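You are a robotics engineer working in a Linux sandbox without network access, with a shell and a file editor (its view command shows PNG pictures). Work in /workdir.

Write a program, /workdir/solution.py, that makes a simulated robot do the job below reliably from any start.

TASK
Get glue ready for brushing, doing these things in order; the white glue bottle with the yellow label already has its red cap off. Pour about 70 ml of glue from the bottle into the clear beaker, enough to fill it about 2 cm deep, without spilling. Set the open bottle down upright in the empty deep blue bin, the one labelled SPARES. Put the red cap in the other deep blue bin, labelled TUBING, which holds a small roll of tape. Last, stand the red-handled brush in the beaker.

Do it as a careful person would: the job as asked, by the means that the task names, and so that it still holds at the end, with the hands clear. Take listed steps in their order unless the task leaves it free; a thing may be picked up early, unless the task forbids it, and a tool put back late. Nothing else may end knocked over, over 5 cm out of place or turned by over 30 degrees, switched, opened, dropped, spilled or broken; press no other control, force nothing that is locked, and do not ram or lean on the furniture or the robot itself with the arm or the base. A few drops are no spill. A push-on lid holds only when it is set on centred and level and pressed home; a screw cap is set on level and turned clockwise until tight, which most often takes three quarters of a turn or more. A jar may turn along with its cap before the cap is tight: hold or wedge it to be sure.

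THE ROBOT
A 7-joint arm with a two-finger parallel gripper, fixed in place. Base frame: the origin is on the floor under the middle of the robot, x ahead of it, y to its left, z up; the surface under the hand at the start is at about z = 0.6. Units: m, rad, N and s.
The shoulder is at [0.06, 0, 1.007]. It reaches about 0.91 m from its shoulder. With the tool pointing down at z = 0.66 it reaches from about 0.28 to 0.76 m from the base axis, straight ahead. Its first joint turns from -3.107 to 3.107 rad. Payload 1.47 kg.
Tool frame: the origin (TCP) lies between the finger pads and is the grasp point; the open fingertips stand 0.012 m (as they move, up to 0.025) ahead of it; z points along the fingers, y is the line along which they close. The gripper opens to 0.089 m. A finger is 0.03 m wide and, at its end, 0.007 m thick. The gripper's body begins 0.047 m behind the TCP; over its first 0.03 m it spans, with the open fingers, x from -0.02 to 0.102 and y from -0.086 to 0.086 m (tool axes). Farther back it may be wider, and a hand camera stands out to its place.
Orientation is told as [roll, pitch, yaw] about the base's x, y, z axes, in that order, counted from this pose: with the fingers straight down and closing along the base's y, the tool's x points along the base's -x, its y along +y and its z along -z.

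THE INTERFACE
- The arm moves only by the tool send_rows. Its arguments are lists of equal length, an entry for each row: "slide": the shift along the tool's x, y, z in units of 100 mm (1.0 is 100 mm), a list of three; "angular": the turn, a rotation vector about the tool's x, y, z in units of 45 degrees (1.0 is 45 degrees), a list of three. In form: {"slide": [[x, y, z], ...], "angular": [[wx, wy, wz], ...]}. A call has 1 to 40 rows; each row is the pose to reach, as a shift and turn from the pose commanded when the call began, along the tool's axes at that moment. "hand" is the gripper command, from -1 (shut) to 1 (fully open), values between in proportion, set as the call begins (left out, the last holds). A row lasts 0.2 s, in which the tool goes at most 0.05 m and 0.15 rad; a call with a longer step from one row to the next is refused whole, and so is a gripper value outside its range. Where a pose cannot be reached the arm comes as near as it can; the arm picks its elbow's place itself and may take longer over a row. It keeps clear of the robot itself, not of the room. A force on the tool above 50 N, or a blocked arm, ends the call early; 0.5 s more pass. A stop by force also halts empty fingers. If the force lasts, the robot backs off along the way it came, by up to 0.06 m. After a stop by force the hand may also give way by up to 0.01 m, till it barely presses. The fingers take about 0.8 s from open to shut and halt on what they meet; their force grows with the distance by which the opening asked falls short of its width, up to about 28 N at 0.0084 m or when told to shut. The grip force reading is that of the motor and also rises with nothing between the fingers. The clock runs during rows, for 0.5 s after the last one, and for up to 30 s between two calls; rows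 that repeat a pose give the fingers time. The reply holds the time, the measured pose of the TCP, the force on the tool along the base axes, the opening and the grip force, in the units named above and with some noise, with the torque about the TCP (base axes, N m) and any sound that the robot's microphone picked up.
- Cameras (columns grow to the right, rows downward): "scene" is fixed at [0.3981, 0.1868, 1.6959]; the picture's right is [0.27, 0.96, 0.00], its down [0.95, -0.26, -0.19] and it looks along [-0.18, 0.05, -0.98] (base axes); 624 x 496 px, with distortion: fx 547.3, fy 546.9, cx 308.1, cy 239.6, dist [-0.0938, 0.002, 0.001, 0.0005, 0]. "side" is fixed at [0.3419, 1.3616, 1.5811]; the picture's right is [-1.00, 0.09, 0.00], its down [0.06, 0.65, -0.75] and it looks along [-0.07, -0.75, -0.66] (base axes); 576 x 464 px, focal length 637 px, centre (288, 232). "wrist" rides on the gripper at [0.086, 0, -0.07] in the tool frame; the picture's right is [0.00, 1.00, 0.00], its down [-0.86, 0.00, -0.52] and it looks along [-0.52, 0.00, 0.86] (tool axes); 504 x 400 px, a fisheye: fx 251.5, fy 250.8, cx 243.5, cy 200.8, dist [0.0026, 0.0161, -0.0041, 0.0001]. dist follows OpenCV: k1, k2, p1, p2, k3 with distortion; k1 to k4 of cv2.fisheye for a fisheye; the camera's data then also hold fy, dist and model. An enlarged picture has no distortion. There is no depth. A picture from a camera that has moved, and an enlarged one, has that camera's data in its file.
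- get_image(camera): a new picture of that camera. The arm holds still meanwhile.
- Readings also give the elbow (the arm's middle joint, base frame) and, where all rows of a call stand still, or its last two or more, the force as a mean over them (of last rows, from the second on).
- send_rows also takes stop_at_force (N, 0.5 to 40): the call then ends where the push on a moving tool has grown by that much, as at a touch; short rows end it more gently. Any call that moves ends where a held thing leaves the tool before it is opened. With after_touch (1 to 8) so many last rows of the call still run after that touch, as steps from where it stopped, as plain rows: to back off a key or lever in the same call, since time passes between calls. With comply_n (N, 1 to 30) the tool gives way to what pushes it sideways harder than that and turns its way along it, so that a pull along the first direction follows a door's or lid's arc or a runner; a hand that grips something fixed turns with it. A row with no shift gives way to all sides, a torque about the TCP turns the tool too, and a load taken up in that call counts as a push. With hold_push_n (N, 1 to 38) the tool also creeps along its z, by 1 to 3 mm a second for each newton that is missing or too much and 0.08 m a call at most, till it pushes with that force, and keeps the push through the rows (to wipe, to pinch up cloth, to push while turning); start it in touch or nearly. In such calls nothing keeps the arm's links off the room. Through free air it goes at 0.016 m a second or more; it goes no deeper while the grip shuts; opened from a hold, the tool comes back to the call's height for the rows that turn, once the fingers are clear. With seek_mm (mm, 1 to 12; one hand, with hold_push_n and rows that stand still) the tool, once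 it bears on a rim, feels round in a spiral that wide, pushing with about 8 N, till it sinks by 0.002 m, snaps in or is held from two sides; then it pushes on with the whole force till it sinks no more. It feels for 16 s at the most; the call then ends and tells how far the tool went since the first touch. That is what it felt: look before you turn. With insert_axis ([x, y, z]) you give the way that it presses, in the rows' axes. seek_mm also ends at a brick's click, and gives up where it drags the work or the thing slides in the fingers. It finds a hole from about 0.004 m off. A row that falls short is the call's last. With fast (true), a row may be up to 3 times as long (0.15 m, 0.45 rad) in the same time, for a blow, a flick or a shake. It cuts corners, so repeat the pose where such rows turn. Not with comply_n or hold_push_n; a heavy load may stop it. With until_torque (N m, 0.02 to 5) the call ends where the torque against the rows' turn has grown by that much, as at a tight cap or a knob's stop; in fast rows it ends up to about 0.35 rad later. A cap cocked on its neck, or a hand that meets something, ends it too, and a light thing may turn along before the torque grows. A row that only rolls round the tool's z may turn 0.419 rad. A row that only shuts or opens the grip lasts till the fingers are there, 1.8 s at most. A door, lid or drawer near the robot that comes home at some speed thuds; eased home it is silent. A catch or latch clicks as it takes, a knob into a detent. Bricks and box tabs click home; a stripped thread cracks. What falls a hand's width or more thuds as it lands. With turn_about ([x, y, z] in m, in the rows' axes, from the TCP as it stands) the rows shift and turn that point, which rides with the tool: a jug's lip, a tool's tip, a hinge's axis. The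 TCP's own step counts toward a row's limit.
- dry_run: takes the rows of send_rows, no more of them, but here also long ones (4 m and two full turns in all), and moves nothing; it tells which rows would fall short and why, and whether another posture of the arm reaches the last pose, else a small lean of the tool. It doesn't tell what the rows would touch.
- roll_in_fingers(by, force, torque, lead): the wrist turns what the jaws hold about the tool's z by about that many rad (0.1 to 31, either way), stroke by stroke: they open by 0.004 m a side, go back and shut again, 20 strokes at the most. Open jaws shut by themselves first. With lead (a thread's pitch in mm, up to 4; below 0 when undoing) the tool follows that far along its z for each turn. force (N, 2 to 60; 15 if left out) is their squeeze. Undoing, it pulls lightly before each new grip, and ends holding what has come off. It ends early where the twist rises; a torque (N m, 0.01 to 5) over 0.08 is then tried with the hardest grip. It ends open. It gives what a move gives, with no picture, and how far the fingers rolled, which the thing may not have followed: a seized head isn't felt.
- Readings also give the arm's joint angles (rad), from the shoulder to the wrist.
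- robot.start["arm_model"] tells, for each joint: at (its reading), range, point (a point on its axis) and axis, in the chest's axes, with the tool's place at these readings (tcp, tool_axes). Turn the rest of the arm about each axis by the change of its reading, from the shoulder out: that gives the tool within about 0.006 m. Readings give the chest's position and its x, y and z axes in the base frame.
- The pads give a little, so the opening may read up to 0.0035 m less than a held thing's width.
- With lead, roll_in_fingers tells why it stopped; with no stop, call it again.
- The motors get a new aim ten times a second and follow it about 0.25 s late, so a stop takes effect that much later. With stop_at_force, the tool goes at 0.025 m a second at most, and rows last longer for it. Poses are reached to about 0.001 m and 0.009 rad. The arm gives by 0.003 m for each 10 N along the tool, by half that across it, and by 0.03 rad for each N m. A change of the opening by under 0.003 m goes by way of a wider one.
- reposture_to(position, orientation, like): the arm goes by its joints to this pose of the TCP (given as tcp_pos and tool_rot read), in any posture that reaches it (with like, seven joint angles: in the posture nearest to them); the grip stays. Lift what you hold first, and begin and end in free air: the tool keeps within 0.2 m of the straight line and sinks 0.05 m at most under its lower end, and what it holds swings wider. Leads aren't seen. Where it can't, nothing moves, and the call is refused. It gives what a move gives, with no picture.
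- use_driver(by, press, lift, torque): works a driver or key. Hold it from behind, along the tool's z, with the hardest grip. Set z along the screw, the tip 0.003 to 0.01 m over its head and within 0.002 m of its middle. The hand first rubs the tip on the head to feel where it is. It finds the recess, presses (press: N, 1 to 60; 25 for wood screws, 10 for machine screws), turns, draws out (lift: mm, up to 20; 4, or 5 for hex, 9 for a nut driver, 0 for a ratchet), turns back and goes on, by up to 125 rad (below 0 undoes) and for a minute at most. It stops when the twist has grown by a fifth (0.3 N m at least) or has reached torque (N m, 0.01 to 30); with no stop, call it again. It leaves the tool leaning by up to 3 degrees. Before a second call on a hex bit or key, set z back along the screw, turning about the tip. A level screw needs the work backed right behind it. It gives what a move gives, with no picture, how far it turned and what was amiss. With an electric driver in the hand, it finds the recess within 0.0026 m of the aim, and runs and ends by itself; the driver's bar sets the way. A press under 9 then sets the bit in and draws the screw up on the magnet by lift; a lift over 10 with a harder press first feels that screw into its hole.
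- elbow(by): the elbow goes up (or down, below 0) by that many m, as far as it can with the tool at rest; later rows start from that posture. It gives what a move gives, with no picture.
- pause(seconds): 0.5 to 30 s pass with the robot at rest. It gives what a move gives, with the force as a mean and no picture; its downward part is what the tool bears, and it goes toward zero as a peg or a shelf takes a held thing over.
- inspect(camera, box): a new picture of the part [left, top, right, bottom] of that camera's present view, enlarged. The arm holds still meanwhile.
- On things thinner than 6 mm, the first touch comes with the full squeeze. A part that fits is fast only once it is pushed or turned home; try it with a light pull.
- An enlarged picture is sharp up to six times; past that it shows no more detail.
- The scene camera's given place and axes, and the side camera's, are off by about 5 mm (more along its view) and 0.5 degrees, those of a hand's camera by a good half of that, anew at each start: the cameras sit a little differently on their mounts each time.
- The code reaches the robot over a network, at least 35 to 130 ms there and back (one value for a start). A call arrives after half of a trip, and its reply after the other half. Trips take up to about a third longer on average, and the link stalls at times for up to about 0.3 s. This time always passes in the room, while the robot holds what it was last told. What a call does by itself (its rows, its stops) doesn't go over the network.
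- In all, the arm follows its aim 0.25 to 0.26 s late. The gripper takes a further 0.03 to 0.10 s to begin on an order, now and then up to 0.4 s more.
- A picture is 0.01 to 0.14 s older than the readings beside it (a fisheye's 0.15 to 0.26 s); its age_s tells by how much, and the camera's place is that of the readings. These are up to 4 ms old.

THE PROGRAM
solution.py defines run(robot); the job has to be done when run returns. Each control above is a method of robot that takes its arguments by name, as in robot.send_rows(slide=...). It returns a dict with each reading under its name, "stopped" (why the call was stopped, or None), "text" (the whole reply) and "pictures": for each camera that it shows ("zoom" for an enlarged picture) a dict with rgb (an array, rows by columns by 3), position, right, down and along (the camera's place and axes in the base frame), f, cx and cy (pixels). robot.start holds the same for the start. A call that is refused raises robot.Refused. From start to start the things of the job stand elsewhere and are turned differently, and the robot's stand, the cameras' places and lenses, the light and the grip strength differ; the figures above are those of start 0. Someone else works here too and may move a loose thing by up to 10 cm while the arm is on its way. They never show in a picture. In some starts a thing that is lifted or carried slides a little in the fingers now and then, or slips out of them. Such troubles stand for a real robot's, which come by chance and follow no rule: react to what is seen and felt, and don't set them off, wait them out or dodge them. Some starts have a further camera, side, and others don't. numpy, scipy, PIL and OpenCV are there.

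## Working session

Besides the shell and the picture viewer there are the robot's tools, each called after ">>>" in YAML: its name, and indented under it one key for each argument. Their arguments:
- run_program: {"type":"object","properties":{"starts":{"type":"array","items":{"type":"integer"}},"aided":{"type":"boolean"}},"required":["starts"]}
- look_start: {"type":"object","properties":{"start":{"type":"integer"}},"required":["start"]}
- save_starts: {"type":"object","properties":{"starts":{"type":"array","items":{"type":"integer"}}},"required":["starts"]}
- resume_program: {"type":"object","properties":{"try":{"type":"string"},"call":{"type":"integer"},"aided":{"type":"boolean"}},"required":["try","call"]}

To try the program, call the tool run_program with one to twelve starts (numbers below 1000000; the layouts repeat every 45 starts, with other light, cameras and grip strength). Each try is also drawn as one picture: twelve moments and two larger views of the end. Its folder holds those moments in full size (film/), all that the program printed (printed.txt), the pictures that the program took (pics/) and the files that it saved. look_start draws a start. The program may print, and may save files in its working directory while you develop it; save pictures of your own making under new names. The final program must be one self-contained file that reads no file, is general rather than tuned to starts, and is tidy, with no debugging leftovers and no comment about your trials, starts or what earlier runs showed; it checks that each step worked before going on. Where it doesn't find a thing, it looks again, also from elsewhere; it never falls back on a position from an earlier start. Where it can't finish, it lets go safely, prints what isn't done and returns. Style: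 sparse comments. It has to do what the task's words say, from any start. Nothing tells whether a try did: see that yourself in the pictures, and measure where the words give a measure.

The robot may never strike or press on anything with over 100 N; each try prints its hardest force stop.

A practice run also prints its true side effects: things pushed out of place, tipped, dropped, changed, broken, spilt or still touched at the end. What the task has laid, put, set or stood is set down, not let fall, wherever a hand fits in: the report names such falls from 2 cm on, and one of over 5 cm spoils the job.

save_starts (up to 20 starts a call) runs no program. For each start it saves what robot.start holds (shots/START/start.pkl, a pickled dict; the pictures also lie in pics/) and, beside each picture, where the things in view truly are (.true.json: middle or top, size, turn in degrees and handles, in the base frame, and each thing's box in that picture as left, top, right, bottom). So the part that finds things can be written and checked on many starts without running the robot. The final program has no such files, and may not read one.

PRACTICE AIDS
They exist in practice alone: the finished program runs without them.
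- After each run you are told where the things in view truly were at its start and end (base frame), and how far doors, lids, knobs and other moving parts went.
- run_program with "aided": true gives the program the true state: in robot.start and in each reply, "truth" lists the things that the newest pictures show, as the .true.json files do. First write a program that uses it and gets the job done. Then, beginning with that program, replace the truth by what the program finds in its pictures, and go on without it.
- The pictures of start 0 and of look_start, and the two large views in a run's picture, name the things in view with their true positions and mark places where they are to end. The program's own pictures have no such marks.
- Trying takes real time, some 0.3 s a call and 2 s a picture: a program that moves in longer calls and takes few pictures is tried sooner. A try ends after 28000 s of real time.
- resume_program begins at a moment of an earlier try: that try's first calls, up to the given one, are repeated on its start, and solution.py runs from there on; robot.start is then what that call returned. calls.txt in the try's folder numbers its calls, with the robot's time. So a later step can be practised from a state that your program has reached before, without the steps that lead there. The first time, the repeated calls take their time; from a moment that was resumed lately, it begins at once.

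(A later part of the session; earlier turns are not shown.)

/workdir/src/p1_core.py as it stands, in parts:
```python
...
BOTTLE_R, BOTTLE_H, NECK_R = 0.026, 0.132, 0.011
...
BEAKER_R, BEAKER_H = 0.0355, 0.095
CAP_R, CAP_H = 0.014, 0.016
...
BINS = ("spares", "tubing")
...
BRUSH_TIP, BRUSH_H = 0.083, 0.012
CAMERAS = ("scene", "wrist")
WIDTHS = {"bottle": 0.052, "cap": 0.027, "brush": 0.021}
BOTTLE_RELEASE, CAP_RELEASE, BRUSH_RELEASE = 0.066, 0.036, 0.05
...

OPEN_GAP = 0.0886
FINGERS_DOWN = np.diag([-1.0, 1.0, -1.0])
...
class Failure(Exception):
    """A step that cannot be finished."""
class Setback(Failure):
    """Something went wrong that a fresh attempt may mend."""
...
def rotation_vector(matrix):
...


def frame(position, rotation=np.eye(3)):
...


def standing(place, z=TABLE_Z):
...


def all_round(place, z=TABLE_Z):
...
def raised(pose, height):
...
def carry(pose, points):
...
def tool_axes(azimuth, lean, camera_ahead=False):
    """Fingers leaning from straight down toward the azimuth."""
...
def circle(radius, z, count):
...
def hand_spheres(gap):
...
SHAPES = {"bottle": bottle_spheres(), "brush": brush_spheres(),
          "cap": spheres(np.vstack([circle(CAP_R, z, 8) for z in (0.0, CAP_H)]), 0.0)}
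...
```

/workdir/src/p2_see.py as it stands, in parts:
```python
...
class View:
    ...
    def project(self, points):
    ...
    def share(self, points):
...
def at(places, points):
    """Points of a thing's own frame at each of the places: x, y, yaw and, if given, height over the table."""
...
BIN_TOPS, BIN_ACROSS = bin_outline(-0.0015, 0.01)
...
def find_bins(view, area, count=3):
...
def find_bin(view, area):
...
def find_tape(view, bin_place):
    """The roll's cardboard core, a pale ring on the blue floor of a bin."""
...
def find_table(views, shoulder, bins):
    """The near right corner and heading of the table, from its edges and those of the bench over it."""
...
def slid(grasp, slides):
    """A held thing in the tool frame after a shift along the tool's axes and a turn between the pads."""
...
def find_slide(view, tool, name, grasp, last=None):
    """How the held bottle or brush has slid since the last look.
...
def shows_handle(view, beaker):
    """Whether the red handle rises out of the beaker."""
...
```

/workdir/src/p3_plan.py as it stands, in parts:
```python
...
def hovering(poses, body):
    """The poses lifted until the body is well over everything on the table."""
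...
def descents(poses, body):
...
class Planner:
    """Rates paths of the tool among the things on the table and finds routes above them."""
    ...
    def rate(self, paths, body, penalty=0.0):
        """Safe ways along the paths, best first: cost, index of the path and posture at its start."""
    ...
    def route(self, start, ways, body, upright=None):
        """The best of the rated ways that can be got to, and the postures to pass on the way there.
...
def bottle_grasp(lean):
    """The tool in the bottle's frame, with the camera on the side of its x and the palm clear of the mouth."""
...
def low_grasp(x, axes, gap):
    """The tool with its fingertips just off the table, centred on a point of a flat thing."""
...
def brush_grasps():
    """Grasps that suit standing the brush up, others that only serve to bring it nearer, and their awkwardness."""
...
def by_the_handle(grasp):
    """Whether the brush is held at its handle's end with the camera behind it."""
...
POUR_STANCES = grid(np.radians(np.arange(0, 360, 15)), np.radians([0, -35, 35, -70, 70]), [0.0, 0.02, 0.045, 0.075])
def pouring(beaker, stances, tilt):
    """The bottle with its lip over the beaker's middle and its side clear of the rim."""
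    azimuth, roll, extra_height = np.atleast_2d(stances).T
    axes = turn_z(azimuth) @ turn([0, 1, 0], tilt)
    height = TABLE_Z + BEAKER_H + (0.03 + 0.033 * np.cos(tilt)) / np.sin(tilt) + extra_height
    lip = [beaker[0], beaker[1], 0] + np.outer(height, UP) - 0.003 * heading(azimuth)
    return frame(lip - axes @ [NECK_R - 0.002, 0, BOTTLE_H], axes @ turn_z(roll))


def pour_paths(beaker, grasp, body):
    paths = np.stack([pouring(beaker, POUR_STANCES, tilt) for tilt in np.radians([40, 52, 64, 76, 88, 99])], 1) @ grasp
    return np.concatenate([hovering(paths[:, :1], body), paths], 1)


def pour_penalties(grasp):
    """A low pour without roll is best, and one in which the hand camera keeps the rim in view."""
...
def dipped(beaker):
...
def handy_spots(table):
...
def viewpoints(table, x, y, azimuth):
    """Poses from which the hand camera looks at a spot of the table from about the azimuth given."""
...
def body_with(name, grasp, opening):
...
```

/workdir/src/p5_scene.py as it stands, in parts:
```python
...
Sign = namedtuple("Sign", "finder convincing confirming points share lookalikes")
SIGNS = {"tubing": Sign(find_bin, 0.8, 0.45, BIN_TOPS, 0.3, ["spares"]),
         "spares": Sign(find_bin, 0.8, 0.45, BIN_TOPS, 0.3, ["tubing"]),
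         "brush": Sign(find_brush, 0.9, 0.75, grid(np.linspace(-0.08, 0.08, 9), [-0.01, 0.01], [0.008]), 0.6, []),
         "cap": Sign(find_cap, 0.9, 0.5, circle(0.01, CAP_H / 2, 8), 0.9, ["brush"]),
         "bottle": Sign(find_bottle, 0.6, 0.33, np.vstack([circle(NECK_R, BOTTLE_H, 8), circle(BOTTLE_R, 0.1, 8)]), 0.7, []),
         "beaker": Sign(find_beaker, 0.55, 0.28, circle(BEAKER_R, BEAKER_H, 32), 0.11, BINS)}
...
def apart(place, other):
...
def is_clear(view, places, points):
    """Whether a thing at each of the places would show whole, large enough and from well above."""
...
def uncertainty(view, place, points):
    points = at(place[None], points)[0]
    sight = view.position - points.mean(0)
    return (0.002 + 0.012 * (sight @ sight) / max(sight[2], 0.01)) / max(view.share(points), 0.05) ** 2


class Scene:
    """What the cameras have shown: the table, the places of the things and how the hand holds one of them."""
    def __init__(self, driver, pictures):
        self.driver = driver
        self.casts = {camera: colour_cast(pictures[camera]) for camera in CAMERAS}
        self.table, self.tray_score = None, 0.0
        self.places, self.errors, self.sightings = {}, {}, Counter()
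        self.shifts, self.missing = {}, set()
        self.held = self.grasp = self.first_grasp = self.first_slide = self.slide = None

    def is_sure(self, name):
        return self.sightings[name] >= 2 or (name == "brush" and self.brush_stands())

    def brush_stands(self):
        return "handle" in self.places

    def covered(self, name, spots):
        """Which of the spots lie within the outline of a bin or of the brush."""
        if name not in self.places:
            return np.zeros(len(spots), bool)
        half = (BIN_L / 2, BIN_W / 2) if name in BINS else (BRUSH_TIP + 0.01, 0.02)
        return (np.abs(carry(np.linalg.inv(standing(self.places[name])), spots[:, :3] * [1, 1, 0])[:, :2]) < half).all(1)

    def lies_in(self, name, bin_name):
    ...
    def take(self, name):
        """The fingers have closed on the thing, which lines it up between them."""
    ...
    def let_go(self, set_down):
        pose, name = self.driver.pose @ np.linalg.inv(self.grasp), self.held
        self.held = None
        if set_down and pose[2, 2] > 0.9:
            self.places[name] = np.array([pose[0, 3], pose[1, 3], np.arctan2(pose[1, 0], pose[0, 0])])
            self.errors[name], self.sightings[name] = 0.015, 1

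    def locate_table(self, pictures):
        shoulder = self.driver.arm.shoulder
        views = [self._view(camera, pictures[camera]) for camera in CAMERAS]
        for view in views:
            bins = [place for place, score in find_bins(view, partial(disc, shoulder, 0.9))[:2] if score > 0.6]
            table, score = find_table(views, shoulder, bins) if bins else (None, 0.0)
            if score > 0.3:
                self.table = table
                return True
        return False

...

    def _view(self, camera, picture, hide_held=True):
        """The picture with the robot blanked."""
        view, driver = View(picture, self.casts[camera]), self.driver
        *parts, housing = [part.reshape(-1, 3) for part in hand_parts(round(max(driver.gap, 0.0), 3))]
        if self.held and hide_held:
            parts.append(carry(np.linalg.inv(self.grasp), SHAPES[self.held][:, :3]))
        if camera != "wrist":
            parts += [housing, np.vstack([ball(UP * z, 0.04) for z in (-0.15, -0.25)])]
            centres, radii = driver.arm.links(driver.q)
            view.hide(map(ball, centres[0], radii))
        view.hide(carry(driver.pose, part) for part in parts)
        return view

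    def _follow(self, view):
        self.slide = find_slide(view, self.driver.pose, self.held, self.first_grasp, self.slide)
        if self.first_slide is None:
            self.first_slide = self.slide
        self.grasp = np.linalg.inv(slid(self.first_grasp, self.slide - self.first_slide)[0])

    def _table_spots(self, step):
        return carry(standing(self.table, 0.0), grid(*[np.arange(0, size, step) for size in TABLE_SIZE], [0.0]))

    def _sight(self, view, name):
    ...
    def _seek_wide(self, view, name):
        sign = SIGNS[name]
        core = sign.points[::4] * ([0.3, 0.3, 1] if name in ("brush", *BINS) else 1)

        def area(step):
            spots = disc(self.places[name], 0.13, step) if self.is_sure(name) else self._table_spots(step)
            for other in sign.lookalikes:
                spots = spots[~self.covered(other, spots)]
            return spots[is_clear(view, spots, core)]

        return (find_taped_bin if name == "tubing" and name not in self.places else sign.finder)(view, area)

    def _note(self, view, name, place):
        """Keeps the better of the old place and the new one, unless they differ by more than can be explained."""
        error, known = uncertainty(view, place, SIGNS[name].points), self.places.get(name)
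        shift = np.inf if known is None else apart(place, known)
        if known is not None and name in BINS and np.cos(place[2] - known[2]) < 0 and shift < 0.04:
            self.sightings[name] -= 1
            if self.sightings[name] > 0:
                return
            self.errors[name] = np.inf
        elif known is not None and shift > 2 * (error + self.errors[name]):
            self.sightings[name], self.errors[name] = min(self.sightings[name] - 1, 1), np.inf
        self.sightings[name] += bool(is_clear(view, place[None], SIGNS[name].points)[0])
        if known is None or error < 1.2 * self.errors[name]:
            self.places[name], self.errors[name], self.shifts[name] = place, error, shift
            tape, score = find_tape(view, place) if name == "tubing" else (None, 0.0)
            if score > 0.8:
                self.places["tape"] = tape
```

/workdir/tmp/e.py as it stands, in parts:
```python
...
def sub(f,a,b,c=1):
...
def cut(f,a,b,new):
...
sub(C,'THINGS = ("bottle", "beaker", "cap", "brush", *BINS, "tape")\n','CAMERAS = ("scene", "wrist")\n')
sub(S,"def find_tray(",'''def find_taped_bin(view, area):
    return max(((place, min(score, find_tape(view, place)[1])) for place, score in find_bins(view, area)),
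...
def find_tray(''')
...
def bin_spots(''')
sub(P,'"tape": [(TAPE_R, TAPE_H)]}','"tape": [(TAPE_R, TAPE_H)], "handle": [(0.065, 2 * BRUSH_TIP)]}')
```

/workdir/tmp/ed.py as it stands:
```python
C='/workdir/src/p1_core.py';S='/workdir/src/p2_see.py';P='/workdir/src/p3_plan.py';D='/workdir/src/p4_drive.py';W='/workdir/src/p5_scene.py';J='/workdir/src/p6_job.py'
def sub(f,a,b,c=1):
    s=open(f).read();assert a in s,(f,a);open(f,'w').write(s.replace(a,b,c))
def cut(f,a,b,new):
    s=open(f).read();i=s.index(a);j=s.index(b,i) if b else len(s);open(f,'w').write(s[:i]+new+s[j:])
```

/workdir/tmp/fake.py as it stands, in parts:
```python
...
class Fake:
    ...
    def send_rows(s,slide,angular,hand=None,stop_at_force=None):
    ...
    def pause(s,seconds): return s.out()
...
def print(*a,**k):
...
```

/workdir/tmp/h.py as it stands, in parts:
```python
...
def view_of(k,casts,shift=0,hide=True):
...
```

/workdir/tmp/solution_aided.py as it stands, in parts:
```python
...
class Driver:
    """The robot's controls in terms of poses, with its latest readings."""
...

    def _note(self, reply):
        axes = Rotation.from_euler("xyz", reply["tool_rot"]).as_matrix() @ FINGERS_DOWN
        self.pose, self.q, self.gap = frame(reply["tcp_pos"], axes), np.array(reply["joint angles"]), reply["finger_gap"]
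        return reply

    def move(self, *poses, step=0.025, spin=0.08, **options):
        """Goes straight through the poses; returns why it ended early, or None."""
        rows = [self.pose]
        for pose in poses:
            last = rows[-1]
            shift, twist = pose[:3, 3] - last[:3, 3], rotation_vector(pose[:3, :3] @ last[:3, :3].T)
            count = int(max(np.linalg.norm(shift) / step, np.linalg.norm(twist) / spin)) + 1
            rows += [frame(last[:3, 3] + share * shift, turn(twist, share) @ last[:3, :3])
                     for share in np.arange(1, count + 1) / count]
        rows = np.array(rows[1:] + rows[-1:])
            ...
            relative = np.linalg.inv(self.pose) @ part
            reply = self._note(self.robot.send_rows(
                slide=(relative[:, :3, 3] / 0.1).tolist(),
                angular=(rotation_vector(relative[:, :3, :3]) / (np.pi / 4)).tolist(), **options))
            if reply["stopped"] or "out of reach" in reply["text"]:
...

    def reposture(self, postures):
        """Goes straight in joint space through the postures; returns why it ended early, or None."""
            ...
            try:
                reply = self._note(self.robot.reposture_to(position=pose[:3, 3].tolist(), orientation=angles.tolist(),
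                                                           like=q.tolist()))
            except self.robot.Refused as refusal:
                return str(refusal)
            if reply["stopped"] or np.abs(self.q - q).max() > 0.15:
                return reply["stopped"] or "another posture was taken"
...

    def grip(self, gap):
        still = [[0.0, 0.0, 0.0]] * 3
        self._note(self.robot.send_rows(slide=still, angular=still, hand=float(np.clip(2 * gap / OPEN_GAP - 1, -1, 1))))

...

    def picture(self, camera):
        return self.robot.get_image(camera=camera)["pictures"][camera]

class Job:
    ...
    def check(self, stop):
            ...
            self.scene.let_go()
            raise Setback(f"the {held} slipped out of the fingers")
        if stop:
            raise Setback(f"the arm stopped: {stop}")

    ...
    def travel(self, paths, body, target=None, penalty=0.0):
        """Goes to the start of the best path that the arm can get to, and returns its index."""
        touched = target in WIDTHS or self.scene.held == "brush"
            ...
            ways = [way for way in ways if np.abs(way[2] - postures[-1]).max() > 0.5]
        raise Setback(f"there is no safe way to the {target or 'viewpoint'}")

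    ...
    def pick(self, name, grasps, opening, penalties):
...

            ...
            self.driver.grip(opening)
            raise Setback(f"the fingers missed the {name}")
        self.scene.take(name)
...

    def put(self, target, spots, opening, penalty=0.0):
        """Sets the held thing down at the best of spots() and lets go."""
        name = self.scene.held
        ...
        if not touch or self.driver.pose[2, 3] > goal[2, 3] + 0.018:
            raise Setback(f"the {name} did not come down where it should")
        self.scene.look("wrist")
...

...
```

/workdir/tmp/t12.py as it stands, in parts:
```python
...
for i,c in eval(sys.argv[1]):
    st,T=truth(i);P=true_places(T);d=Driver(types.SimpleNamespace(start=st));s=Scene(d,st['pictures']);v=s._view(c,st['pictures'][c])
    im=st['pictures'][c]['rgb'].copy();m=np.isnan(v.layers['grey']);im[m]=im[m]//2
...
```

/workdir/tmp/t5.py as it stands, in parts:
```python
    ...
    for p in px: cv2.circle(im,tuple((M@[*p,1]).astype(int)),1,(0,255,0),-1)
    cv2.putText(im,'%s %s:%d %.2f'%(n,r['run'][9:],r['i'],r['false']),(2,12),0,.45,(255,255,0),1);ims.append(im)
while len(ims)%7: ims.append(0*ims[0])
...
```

View /workdir/tmp/m.png

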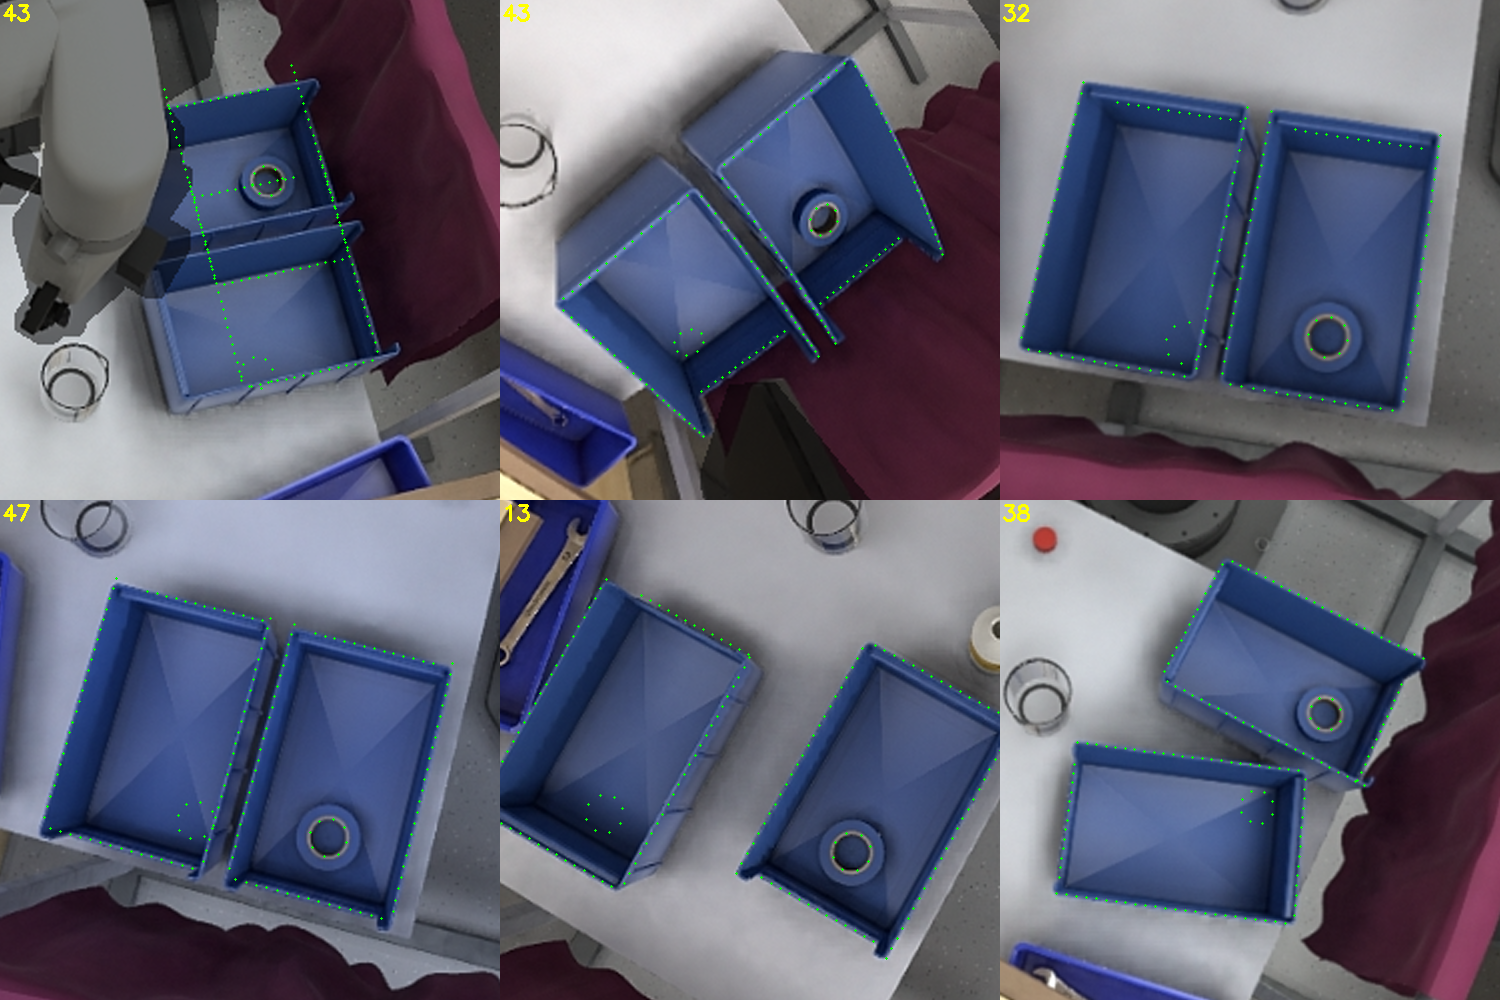

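```bash
cd /workdir; cat tmp/ed.py > tmp/e.py; cat >> tmp/e.py <<'E'
cut(S,"def find_taped_bin","def find_tray(",'''def find_named_bin(view, area, name):
    """The bin that holds the tape is the one for tubing."""
    return next(((place, score) for place, score in find_bins(view, area)
                 if (find_tape(view, place)[1] > 0.7) == (name == "tubing")), (None, 0.0))


''')
sub(P,', "handle": [(0.065, 2 * BRUSH_TIP)]}','}')
sub(P,"(0.03 + 0.033 * np.cos(tilt))","(0.034 + 0.033 * np.cos(tilt))")
sub(W,"Sign(find_bin, 0.8,","Sign(find_bin, 0.95,",2)
sub(W,"max(view.share(points), 0.05) ** 2","max(view.share(points), 0.05)")
cut(W,"    def is_sure(self","    def covered",'''    def is_sure(self, name):
        return self.sightings[name] >= 2 and self.errors[name] < 0.013

''')
sub(W,"        self.shifts, self.missing = {}, set()\n        self.held","        self.shifts, self.missing, self.brush_stands = {}, set(), False\n        self.held")
sub(W,"self.errors[name], self.sightings[name] = 0.015, 1","self.errors[name], self.sightings[name] = 0.012, 1")
cut(W,"    def locate_table","    def _view",'''    def locate_table(self):
        shoulder = self.driver.arm.shoulder
        views = [self._view(camera, self.driver.picture(camera)) for camera in CAMERAS]
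        for view in views:
            bins = [place for place, score in find_bins(view, partial(disc, shoulder, 0.9))[:2] if score > 0.6]
            table, score = find_table(views, shoulder, bins) if bins else (None, 0.0)
            if score > 0.5:
                self.table = table
                return

    def look(self, camera, names=SIGNS):
        """Takes a picture; notes in `shifts` how far it shows things off their places and in `missing` those gone."""
        picture = self.driver.picture(camera)
        self.shifts, self.missing = {}, set()
        if camera == "wrist" and (self.held == "bottle" or self.held == "brush" and by_the_handle(self.first_grasp)):
            self._follow(self._view(camera, picture, hide_held=False))
        view = self._view(camera, picture)
        for name in names:
            # Only the hand camera tells a bin's front from its back.
            if name != self.held and (name not in BINS or camera == "wrist"):
                self._sight(view, name)
        if self.held != "brush" and "brush" not in self.places and "beaker" in self.places.keys() - self.missing:
            self.brush_stands |= shows_handle(view, self.places["beaker"])
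        if camera == "scene":
            tray, score = find_tray(view, self._table_spots)
            if score > self.tray_score:
                self.places["tray"], self.tray_score = tray, score

''')
cut(W,"    def _follow","    def _table_spots",'''    def _follow(self, view):
        self.slide = find_slide(view, self.driver.pose, self.held, self.first_grasp, self.slide)
        if self.first_slide is None:
            self.first_slide = self.slide
        pose, shape = slid(self.first_grasp, self.slide - self.first_slide)[0], SHAPES[self.held][:, :3]
        self.shifts[self.held] = np.linalg.norm(carry(self.grasp @ pose, shape) - shape, axis=1).max()
        self.grasp = np.linalg.inv(pose)

''')
cut(W,'        return (find_taped_bin','',"""        if name not in BINS or self.is_sure(name):
            return sign.finder(view, area)
        return find_named_bin(view, area, name) if name == "tubing" or "tubing" in self.places else (None, 0.0)

    def _note(self, view, name, place):
        \"\"\"Keeps the more exact of the old place and the new one, unless the thing has plainly moved.\"\"\"
        points, known = SIGNS[name].points, self.places.get(name)
        error, shift = uncertainty(view, place, points), np.inf if known is None else apart(place, known)
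        turned_round = name in BINS and known is not None and np.cos(place[2] - known[2]) < 0
        if turned_round and self.is_sure(name) and shift < 0.04:
            return
        if known is None or turned_round or shift > 1.3 * (error + self.errors[name]):
            self.sightings[name], self.errors[name] = 0, np.inf
        self.sightings[name] += bool(is_clear(view, place[None], points)[0])
        if error < 1.2 * self.errors[name]:
            self.places[name], self.errors[name], self.shifts[name] = place, error, shift
            tape, score = find_tape(view, place) if name == "tubing" else (None, 0.0)
            if score > 0.7:
                self.places["tape"] = tape
""")
cut(D,"    def _note","    def move",'''    def _note(self, reply):
        axes = Rotation.from_euler("xyz", reply["tool_rot"]).as_matrix() @ FINGERS_DOWN
        self.pose, self.q, self.gap = frame(reply["tcp_pos"], axes), np.array(reply["joint angles"]), reply["finger_gap"]
        return reply

    def _call(self, control, **arguments):
        try:
            return self._note(control(**arguments))
        except self.robot.Refused as refusal:
            return self._note(self.robot.pause(seconds=0.5)) | {"stopped": str(refusal)}

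''')
sub(D,'''            reply = self._note(self.robot.send_rows(
                slide=(relative[:, :3, 3] / 0.1).tolist(),
                angular=(rotation_vector(relative[:, :3, :3]) / (np.pi / 4)).tolist(), **options))''',
'''            reply = self._call(self.robot.send_rows, slide=(relative[:, :3, 3] / 0.1).tolist(),
                               angular=(rotation_vector(relative[:, :3, :3]) / (np.pi / 4)).tolist(), **options)''')
cut(D,"            try:\n                reply = self._note(self.robot.reposture_to","            if reply[\"stopped\"] or np.abs",'''            reply = self._call(self.robot.reposture_to, position=pose[:3, 3].tolist(), orientation=angles.tolist(),
                               like=q.tolist())
''')
cut(D,"        self._note(self.robot.send_rows(slide=still","    def picture",'''        self._call(self.robot.send_rows, slide=still, angular=still, hand=float(np.clip(2 * gap / OPEN_GAP - 1, -1, 1)))

    def load(self, seconds, times=1):
        """The mean weight on the tool over one or more pauses."""
        return -np.mean([self._call(self.robot.pause, seconds=seconds)["mean force"][2] for _ in range(times)])

''')
cut(C,'WIDTHS = {','OPEN_GAP =','''GRIP_RANGES = {"bottle": (0.045, 0.056), "cap": (0.011, 0.033), "brush": (0.011, 0.042)}
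BOTTLE_RELEASE, CAP_RELEASE, BRUSH_RELEASE = 0.066, 0.036, 0.05
# Spots of the table's frame to look at, and from which side.
VIEWPOINTS = [(0.25, 0.45, 0.6), (0.27, 0.42, 1.6), (0.33, 0.17, 0.0), (0.45, 0.17, 0.0), (0.2, 0.17, -1.2),
              (0.3, 0.2, 1.6), (0.17, 0.45, 0.0), (0.35, 0.45, 0.2)]
POUR_ML, NEWTON_PER_ML, ML_PER_DEGREE = 70.0, 0.0101, 8.0
FIRST_TILT, LAST_TILT = 91.5, 101.0
CARRY_TILT = np.radians(58)
ATTEMPTS = 12

''')
sub(P,"[40, 52, 64, 76, 88, 99]","[40, 52, 64, 76, 88, LAST_TILT]")
E
python tmp/e.py; cat > src/p6_job.py <<'E'

class Job:
    def __init__(self, robot):
        self.driver = Driver(robot)
        self.scene = Scene(self.driver, robot.start["pictures"])
        self.places = self.scene.places
        self.false_alarms = Counter()
        self.full_weight, self.poured = None, 0.0

    def planner(self, without=None):
        places = {name: place for name, place in self.places.items() if name != without}
        return Planner(self.driver.arm, self.scene.table, places)

    def body(self, opening=None):
        opening = opening or round(max(self.driver.gap, 0.0), 2)
        return body_with(self.scene.held, self.scene.grasp, opening) if self.scene.held else hand_spheres(opening)

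    def check(self, stop=None):
        held = self.scene.held
        if held and self.driver.gap < 0.007:
            self.scene.let_go(set_down=False)
            raise Setback(f"the {held} slipped out of the fingers")
        if stop:
            raise Setback(f"the arm stopped: {stop}")

    def move(self, *poses, **options):
        self.check(self.driver.move(*poses, **options))

    def rise(self):
        above = hovering(self.driver.pose, self.body())
        if above[2, 3] > self.driver.pose[2, 3] + 0.015:
            self.move(above)

    def travel(self, paths, body, target=None, penalty=0.0):
        """Goes to the start of the best path that the arm can get to, and returns its index."""
        planner = self.planner(target if target in SHAPES or self.scene.held == "brush" else None)
        upright = self.scene.grasp[2, :3] if self.scene.held == "bottle" else None
        ways = planner.rate(paths, body, penalty)
        for _ in range(4):
            index, postures = planner.route(self.driver.q, ways, body, upright)
            if index is None:
                break
            hitch = self.driver.reposture(postures)
            self.check()
            if not hitch:
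                return index
            ways = [way for way in ways if np.abs(way[2] - postures[-1]).max() > 0.5]
        raise NoWay(f"there is no safe way to the {target or 'viewpoint'}")

    def survey(self):
        start = self.driver.pose
        self.scene.locate_table()
        for shift in (0, 0, 0.1), (0.1, 0, 0.1), (0, 0.1, 0.1), (-0.1, 0, 0.1), (0, -0.1, 0.1):
            if self.scene.table is None:
                self.driver.move(frame(shift) @ start, stop_at_force=8)
                self.scene.locate_table()
        if self.scene.table is None:
            raise Failure("cannot find the table with the bins")
        self.search(*SIGNS)

    def search(self, *names):
        """Looks from one viewpoint after another until there is no doubt about the things named."""
        scene = self.scene
        for viewpoint in [None, *VIEWPOINTS]:
            if all(scene.is_sure(name) or name == scene.held or name == "brush" and scene.brush_stands for name in names):
                return
            self.rise()
            with suppress(NoWay):
                if viewpoint:
                    self.travel(viewpoints(scene.table, *viewpoint), self.body())
                scene.look("wrist")
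                scene.look("scene")

    def find(self, *names):
        self.search(*names)
        for name in names:
            if name not in self.places and name != self.scene.held and not self.scene.brush_stands:
                raise Failure(f"cannot find the {name}")

    def unchanged(self, target, names=SIGNS):
        """Whether a new look shows the target, the held thing and their neighbours where they are taken to be."""
        scene = self.scene
        scene.look("wrist", names)
        if target in scene.missing and self.false_alarms[target] < 2:
            place = scene.forget(target)
            self.find(target)
            self.false_alarms[target] += target in self.places and apart(place, self.places[target]) < 0.02
            return False
        return all(shift < (0.008 if name in (target, scene.held) else 0.02) for name, shift in scene.shifts.items())

    def confirm(self, target, names=SIGNS):
        if not self.unchanged(target, names):
            raise Setback(f"something has moved at the {target}")

    def reach(self, target, paths, opening, penalty=0.0):
        """Gets over the target on the best of paths(body), anew while looks show changes; returns the path's index."""
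        for _ in range(5):
            body = self.body(opening)
            index = self.travel(paths(body), body, target, penalty)
            if self.unchanged(target):
                return index
            if target in SIGNS and target not in self.places:
                break
        raise Setback(f"things do not stay in place at the {target}")

    def descend_to(self, goal, height, **options):
        """Lines up over the goal, then goes down to so far above it."""
        above = self.driver.pose[2, 3] - goal[2, 3]
        return self.driver.move(raised(goal, above)) or self.driver.move(raised(goal, min(height, above)), **options)

    def pick(self, name, grasps, opening, penalties):
        def goals():
            place, floor = self.places[name], self.scene.floor(name)
            poses = standing(place, floor)[None] if name == "brush" else all_round(place, floor)
            return (poses[:, None] @ grasps).reshape(-1, 4, 4)

        self.driver.grip(opening)
        index = self.reach(name, lambda body: descents(goals(), body), opening, np.resize(penalties, len(goals())))
        for height in 0.06, 0.0:
            self.check(self.descend_to(goals()[index], height, step=0.004, stop_at_force=6))
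            self.confirm(name)
        self.driver.grip(0.0)
        if not GRIP_RANGES[name][0] < self.driver.gap < GRIP_RANGES[name][1]:
            self.driver.grip(opening)
            self.scene.forget(name)
            raise Setback(f"the fingers missed the {name}")
        self.scene.take(name)
        self.scene.look("wrist", [])
        self.rise()
        self.scene.look("wrist")

    def put(self, target, spots, opening, penalty=0.0):
        """Sets the held thing down at the best of spots() and lets go."""
        name = self.scene.held
        index = self.reach(target, lambda body: descents(spots() @ self.scene.grasp, body), opening, penalty)
        if target == "beaker":
            self.check(self.descend_to(spots()[index] @ self.scene.grasp, BEAKER_H + 0.015, stop_at_force=4))
            self.confirm(target)
        goal = spots()[index] @ self.scene.grasp
        touch = (self.descend_to(goal, 0.012, step=0.005, stop_at_force=4)
                 or self.driver.move(raised(goal, -0.015), step=0.001, stop_at_force=3))
        self.check()
        if not touch or self.driver.pose[2, 3] > goal[2, 3] + 0.018:
            self.scene.doubt(target)
            raise Setback(f"the {name} did not come down where it should")
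        self.confirm(target, {target} & {"beaker"})
        self.driver.grip(opening)
        self.scene.let_go(set_down=True)
        self.rise()
        self.scene.look("wrist")

    def lay_down(self, penalty=0.0):
        self.put("table", partial(handy_spots, self.scene.table), 0.08 if self.scene.held == "bottle" else 0.06, penalty)

    def best_cost(self, paths, body, target=None, penalty=0.0):
        ways = self.planner(target).rate(paths, body, penalty)
        return ways[0][0] if ways else np.inf

    def put_cost(self, name, grasp, spots, opening, target):
        body = body_with(name, grasp, opening)
        return self.best_cost(descents(spots @ grasp, body), body, target)

    def bottle_spots(self):
        return bin_spots(self.places["spares"], 0.06, 0.03)

    def take_bottle(self):
        """Picks the bottle up, or grips it anew if it has slid far in the fingers."""
        scene = self.scene
        if scene.held == "bottle":
            if (np.abs(scene.slide - scene.first_slide) < [0.012, 0.012, 0.012, 0.26]).all():
                return
            self.lay_down()
        self.find("bottle")
        grasps, penalties = np.array([bottle_grasp(lean) for lean in np.radians([18, 32])]), []
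        for grasp in grasps:
            body = body_with("bottle", grasp, BOTTLE_RELEASE)
            pours = pour_paths(self.places["beaker"], grasp, body)
            penalties.append(min(self.best_cost(pours, body, "bottle", pour_penalties(grasp)), 10)
                             + min(self.put_cost("bottle", grasp, self.bottle_spots(), BOTTLE_RELEASE, "bottle"), 10))
        self.pick("bottle", grasps, 0.08, penalties)

    def weigh_poured(self, seconds, times=1):
        weight = self.driver.load(seconds, times)
        self.check()
        return (self.full_weight - weight) / NEWTON_PER_ML

    def pour(self):
        """Pours in rounds, each a little steeper, and weighs the bottle between them."""
        def tip_to(*tilts):
            self.move(*[pouring(self.places["beaker"], POUR_STANCES[index], np.radians(tilt))[0] @ scene.grasp
                        for tilt in tilts], step=0.015, spin=0.04)

        scene = self.scene
        self.find("beaker", "spares")
        self.take_bottle()
        if self.full_weight is None:
            weight = self.driver.load(30, 2)
            self.check()
            self.full_weight = weight
        index = self.reach("beaker", lambda body: pour_paths(self.places["beaker"], scene.grasp, body), 2 * BOTTLE_R,
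                           pour_penalties(scene.grasp))
        steepest, pitch = FIRST_TILT, scene.first_slide[3]
        while not self.has_poured():
            for tilts in (40, 52, 60), (67, 74):
                tip_to(*tilts)
                self.confirm("beaker", ["beaker"])
            # A turn of the bottle in the fingers is only seen to within a few degrees.
            steepest, pitch = steepest - min(np.degrees(abs(scene.slide[3] - pitch)), 3), scene.slide[3]
            try:
                for tilt in steepest - np.array([7, 3.5, 0, 0, 0]):
                    tip_to(tilt)
                    if self.weigh_poured(3) > POUR_ML + 20:
                        break
            finally:
                if scene.held:
                    tip_to(80, 70, 60, 50, 40)
            self.poured = self.weigh_poured(30, 2)
            if steepest >= LAST_TILT and not self.has_poured():
                raise Failure(f"the bottle gave only {self.poured:.0f} ml")
            steepest = min(steepest + (POUR_ML - self.poured) / ML_PER_DEGREE, LAST_TILT)
        print(f"Poured {self.poured:.0f} ml by weight.")

    def has_poured(self):
        return self.poured > POUR_ML - 5

    def stow_bottle(self):
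        self.find("beaker", "spares")
        self.take_bottle()
        self.put("spares", self.bottle_spots, BOTTLE_RELEASE)

    def stow_cap(self):
        def spots():
            return bin_spots(self.places["tubing"], 0.075, 0.036)

        self.find("tubing", "cap")
        if self.scene.held != "cap":
            leans = np.radians([0, 15, 30])
            grasps = np.array([low_grasp(0.0, tool_axes(0.0, lean, True), 2 * CAP_R) for lean in leans])
            penalties = [self.put_cost("cap", grasp, spots(), CAP_RELEASE, "cap") for grasp in grasps]
            self.pick("cap", grasps, 0.05, penalties + 0.3 * leans)
        self.put("tubing", spots, CAP_RELEASE)

    def is_in(self, name, bin_name):
        self.find(name, bin_name)
        return self.scene.lies_in(name, bin_name)

    def stand_brush(self):
        """Dips the brush, or first lays it where it can be gripped for that."""
        def dips():
            return dipped(self.places["beaker"])

        def dip_cost(grasp):
            return self.put_cost("brush", grasp, dips(), BRUSH_RELEASE, "beaker")

        scene = self.scene
        self.find("beaker", "brush")
        if scene.brush_stands:
            return
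        direct, awkward, awkwardness = brush_grasps()
        costs = np.array([dip_cost(grasp) for grasp in direct]) + 0.3 * np.abs(direct[:, 0, 2] - 0.4)
        if not np.isfinite(costs).any():
            raise NoWay("the brush cannot be brought into the beaker")
        if scene.held != "brush":
            self.pick("brush", np.concatenate([direct, awkward]), 0.06, np.append(costs, costs.min() + 1 + awkwardness))
        if by_the_handle(scene.grasp) and np.isfinite(dip_cost(scene.grasp)):
            self.put("beaker", dips, BRUSH_RELEASE)
            self.driver.move(raised(self.driver.pose, 0.08))
            return
        spots, hand = handy_spots(scene.table), hand_spheres(0.06)
        later = np.full(len(spots), 5.0)
        paths = descents((spots[:, None] @ direct).reshape(-1, 4, 4), hand)
        for cost, index, _ in self.planner().rate(paths, hand, np.tile(costs, len(spots)))[::-1]:
            later[index // len(direct)] = cost
        self.lay_down(later)

    def brush_stands(self):
        self.find("brush")
        return self.scene.brush_stands

    def attempt(self, act, worked):
        """Acts until it has worked."""
        reason = "the attempts had no effect"
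        for _ in range(ATTEMPTS):
            try:
                if self.scene.table is not None:
                    self.rise()
                act()
                if worked():
                    return
            except Setback as setback:
                reason = setback
                print(f"Trying again: {reason}.")
        if not worked():
            raise Failure(reason)

    def do(self):
        steps = [("pouring the glue", self.pour, self.has_poured),
                 ("setting the bottle in the SPARES bin", self.stow_bottle, partial(self.is_in, "bottle", "spares")),
                 ("putting the cap in the TUBING bin", self.stow_cap, partial(self.is_in, "cap", "tubing")),
                 ("standing the brush in the beaker", self.stand_brush, self.brush_stands)]
        try:
            self.survey()
            while steps:
                self.attempt(*steps[0][1:])
                del steps[0]
            print("All four steps are done.")
        except Failure as failure:
            print(f"Stopped: {failure}. Not done: {', '.join(step[0] for step in steps)}.")
            with suppress(Failure):
                if self.scene.held:
                    self.attempt(self.lay_down, lambda: not self.scene.held)
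                self.rise()


def run(robot):
    Job(robot).do()
E
cat tmp/ed.py > tmp/e.py; cat >> tmp/e.py <<'E'
sub(C,"from functools","from contextlib import suppress\nfrom functools")
sub(C,"def turn(axis",'''class NoWay(Setback):
    """The arm cannot get there without coming too near something."""


def turn(axis''')
sub(W,"    def forget(self",'''    def doubt(self, name):
        self.sightings[name] = 0

    def forget(self''')
sub(W,"        self.sightings[name] = 0\n        return self.places.pop(name)","        self.doubt(name)\n        return self.places.pop(name)")
sub(J,"                if self.scene.table is not None:\n                    self.rise()\n","                self.rise()\n")
E
python tmp/e.py; python --version; cat > tmp/replay.py <<'E'
exec(open('tmp/h.py').read())
V=len(sys.argv)>3
for run in eval(sys.argv[1])[int(sys.argv[2])::2]:
    S,K,casts,_=load(run);s=Scene(K[0]['driver'],{k['camera']:k['picture'] for k in K[:2]});s.table=S['table'];o=[];T=[];last={}
    for i,k in enumerate(K):
        last.update(k['true'])
        if s.held and k['held']!=s.held:
            s.driver=K[i-1]['driver'];s.let_go(s.driver.pose[2,3]<.76 and k['gap']>.02)
        if k['held'] and not s.held:
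            s.driver=K[i-1]['driver']
            if k['held'] not in s.places: o.append('UNKNOWN '+k['held']);s.places[k['held']]=K[i-1]['places'].get(k['held'],s.driver.pose[:3,3])
            s.take(k['held']);e=np.linalg.norm((s.grasp-k['grasp'])[:3,3])*1000;o.append('[%s %.0f]'%(s.held[:3],e))
        s.driver=k['driver'];t0=time.time();st=s.brush_stands;s.look(k['camera']);T.append(time.time()-t0);m=[]
        for n in SIGNS:
            tp=k['places'].get(n) if n in BINS else last[n]['centre'] if n in last else None
            e=1000*apart(s.places[n],np.array(tp)) if n in s.places and tp is not None else 0
            if n in s.missing: m.append('?'+n[:3])
            if n in s.shifts and (s.shifts[n]>.008 and np.isfinite(s.shifts[n]) or e>12): m.append('%s>%.0f/e%.0f'%(n[:3],min(999,1000*s.shifts[n]),e))
            if n in BINS and n in s.shifts and np.cos(s.places[n][2]-tp[2])<.9: m.append('FLIP'+n[:3])
        if s.brush_stands!=st: m.append('STANDS')
        if i in(3,5): m.append('unsure:'+''.join(n[:2] for n in SIGNS if not s.is_sure(n)))
        if m: o.append('%d%s:%s'%(i,k['camera'][0],','.join(m)))
    print(run[9:],'n%d t%.1f/%.1f'%(len(K),np.mean(T),max(T)),*o,flush=True)
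E
export OMP_NUM_THREADS=1; (python tmp/replay.py RUNS 0 > tmp/o1.txt 2>&1 &  python tmp/replay.py RUNS 1 > tmp/o2.txt 2>&1; wait); cat tmp/o1.txt tmp/o2.txt
```

```text
Python 3.13.15
0 n33 t1.0/4.6 3s:unsure:brbo 4w:bot>8/e8 5s:unsure: [bot 110] 11w:?tub,?bru 12w:?tub 13w:?tub 14w:?tub [cap 62] [bru 61] 26w:bru>71/e0,?cap 27w:?tub,?cap 28w:?tub,?cap [bru 60] 29w:?tub,?cap 30w:bru>33/e0 31w:?spa 32w:?spa,STANDS
11 n39 t0.7/3.3 1w:bru>16/e8,bea>12/e3 2w:cap>14/e4 3s:bru>16/e9,unsure:spbrbo 4w:bru>12/e4,bot>12/e4 5s:unsure:sp [bot 3] 12w:?spa 13w:?spa 14w:?spa 15w:?spa 16w:?spa 21s:?cap [cap 1] [bru 5] 34w:bru>19/e0 35w:tub>9/e10 36w:cap>8/e8 37w:STANDS
18 n14 t0.7/2.1 1w:bru>18/e8,bot>12/e2 2w:bru>9/e6 3s:unsure:tuspca 5s:unsure:tusp [bot 0] 13w:?bru
21 n53 t0.5/4.1 1w:bru>9/e7,cap>9/e4,bot>9/e3,bea>10/e6 3s:bru>9/e6,unsure:tuspbr 4w:bru>10/e4,cap>10/e6 5s:unsure:sp [bot 1] 10w:?tub 11w:?tub 12w:?tub 13w:?tub,?spa 14w:?tub,?spa 15w:?tub,?spa 16w:?tub,?spa 21s:?cap [cap 1] 30w:?tub,?cap 31w:?cap [bru 1] 33w:?cap,?bot 36w:?cap 37w:?cap 39w:bru>30/e3,?cap 40w:?cap 43w:bru>10/e7,?cap 44w:?cap 46w:?bru 47w:bru>99/e5 48w:?cap 50w:bru>17/e4 52w:?cap
3 n15 t0.7/3.9 1w:bru>10/e5,?bea 3s:bru>10/e11,unsure:tuspbr 4w:bru>8/e3 5s:unsure:tusp [bot 1] 9w:bru>11/e8,bot>19/e0 11w:?bru 13w:?spa
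35 n44 t0.5/4.1 1w:bru>10/e5 2w:?cap 3s:unsure:tuspbr 5s:unsure:tusp [bot 0] 15w:?tub [cap 3] 29w:bru>13/e2
7 n39 t0.9/3.5 0s:cap>999/e14,bot>999/e13,bea>999/e13 1w:bru>11/e6,cap>16/e2,bot>14/e1,bea>15/e3 2w:spa>999/e26,FLIPspa 3s:unsure:tusp 5s:unsure:tusp [bot 2] 13w:?cap 14w:?cap 15w:?cap 16w:?cap 19w:spa>0/e26,FLIPspa 20w:spa>0/e26,FLIPspa [cap 2] [bru 6] 35w:?spa 36w:?spa 37w:?spa,STANDS
24 n32 t1.0/3.3 1w:bot>10/e3 3s:unsure:tusp 5s:unsure:tusp [bot 103] 8w:bot>24/e0 14w:?spa [cap 59] 25w:bru>88/e3 [bru 62] 29w:bru>33/e0 30w:?cap 31w:STANDS
13 n30 t0.9/4.3 0s:bru>999/e22,cap>999/e20,bot>999/e18,bea>999/e22 1w:bru>20/e6,cap>18/e4,bot>15/e4,bea>17/e6 3s:bru>20/e22,unsure:tuspbr 4w:bru>19/e3 5s:unsure:tusp 6w:?bru [bot 2] 8w:tub>18/e20,FLIPtub 12w:?spa 14w:?spa 21w:bot>9/e0 [cap 1] 28w:tub>0/e20,FLIPtub 29w:tub>0/e20,FLIPtub
2 n45 t0.4/2.7 3s:unsure:tuspbe 5s:unsure:tusp 7w:?bru [bot 3] 11w:?tub 12w:?tub,?spa 13w:?tub,?spa 14w:?tub,?spa 15w:?tub,?spa 16w:?tub,?spa [cap 4]
26 n46 t0.4/3.1 1w:bru>11/e11,cap>9/e5,bot>9/e7 3s:bru>11/e2,unsure:tubrbe 4w:bru>9/e9,bea>9/e8 5s:unsure:tu [bot 4] 11w:?spa 14w:?bea 15w:bot>15/e0,?bea 16w:?bea 20w:bot>15/e3 [cap 9] 30w:bru>11/e2 33w:bru>66/e3,?bea 36w:bru>14/e0,?bea
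30 n14 t0.8/2.1 0s:bea>999/e13 1w:bru>12/e3,bot>13/e5,bea>11/e2 3s:unsure:tusp 5s:unsure:tusp [bot 2] 9w:bea>8/e3
42 n14 t1.0/3.2 1w:cap>9/e8,?bea 3s:unsure:spbe 5s:unsure:sp [bot 2] 11w:?spa 12w:?spa 13w:?spa
9 n45 t0.8/4.4 3s:unsure:tubr 5s:unsure:tu [bot 1] 9w:bru>8/e9 13w:?spa 14w:?spa 17w:cap>8/e6 20w:bea>19/e13 22w:bea>19/e11 [cap 1] 25w:bea>2/e14 [bru 4] 34w:bru>26/e0 36w:?tub,?spa,bru>9/e8,?bot 37w:?bea [bru 8] 39w:?tub,?cap 40w:?spa 41w:?spa 42w:?spa,?cap 43w:?spa,bea>13/e2,STANDS
```

```bash
cd /workdir; cat > tmp/t13.py <<'E'
exec(open('tmp/h.py').read())
ims=[]
for run,i,n in eval(sys.argv[1]):
    S,K,casts,_=load(run);k=K[i];v=view_of(k,casts);p=k['places'][n];im=k['picture']['rgb'].copy()
    cx,cy=v.project(np.array([*p[:2],.68]));z=2.2;M=np.array([[z,0,250-z*cx],[0,z,250-z*cy]]);im=cv2.warpAffine(im,M,(500,500),flags=cv2.INTER_CUBIC)
    im=(255*(im/255.)**.7).astype(np.uint8)
    f,sc=find_bin(v,partial(disc,p,.02))
    for pl,col in (p,(0,255,0)),(f,(255,0,0)):
        for q in v.project(at(pl[None],BIN_TOPS)[0][::2]): cv2.circle(im,tuple((M@[*q,1]).round().astype(int)),1,col,-1)
    cv2.putText(im,'%s:%d %.2f'%(run[9:],i,sc),(2,20),0,.7,(255,255,0),2);ims.append(im)
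while len(ims)%3: ims.append(0*ims[0])
cv2.imwrite('tmp/m.png',np.vstack([np.hstack(ims[k:k+3]) for k in range(0,len(ims),3)])[...,::-1])
E
python tmp/t13.py "[('008_start7',2,'spares'),('008_start13',8,'tubing'),('008_start18',2,'spares'),('008_start3',2,'tubing'),('008_start30',2,'spares'),('008_start35',2,'spares')]"
```

```text
(no output)
```

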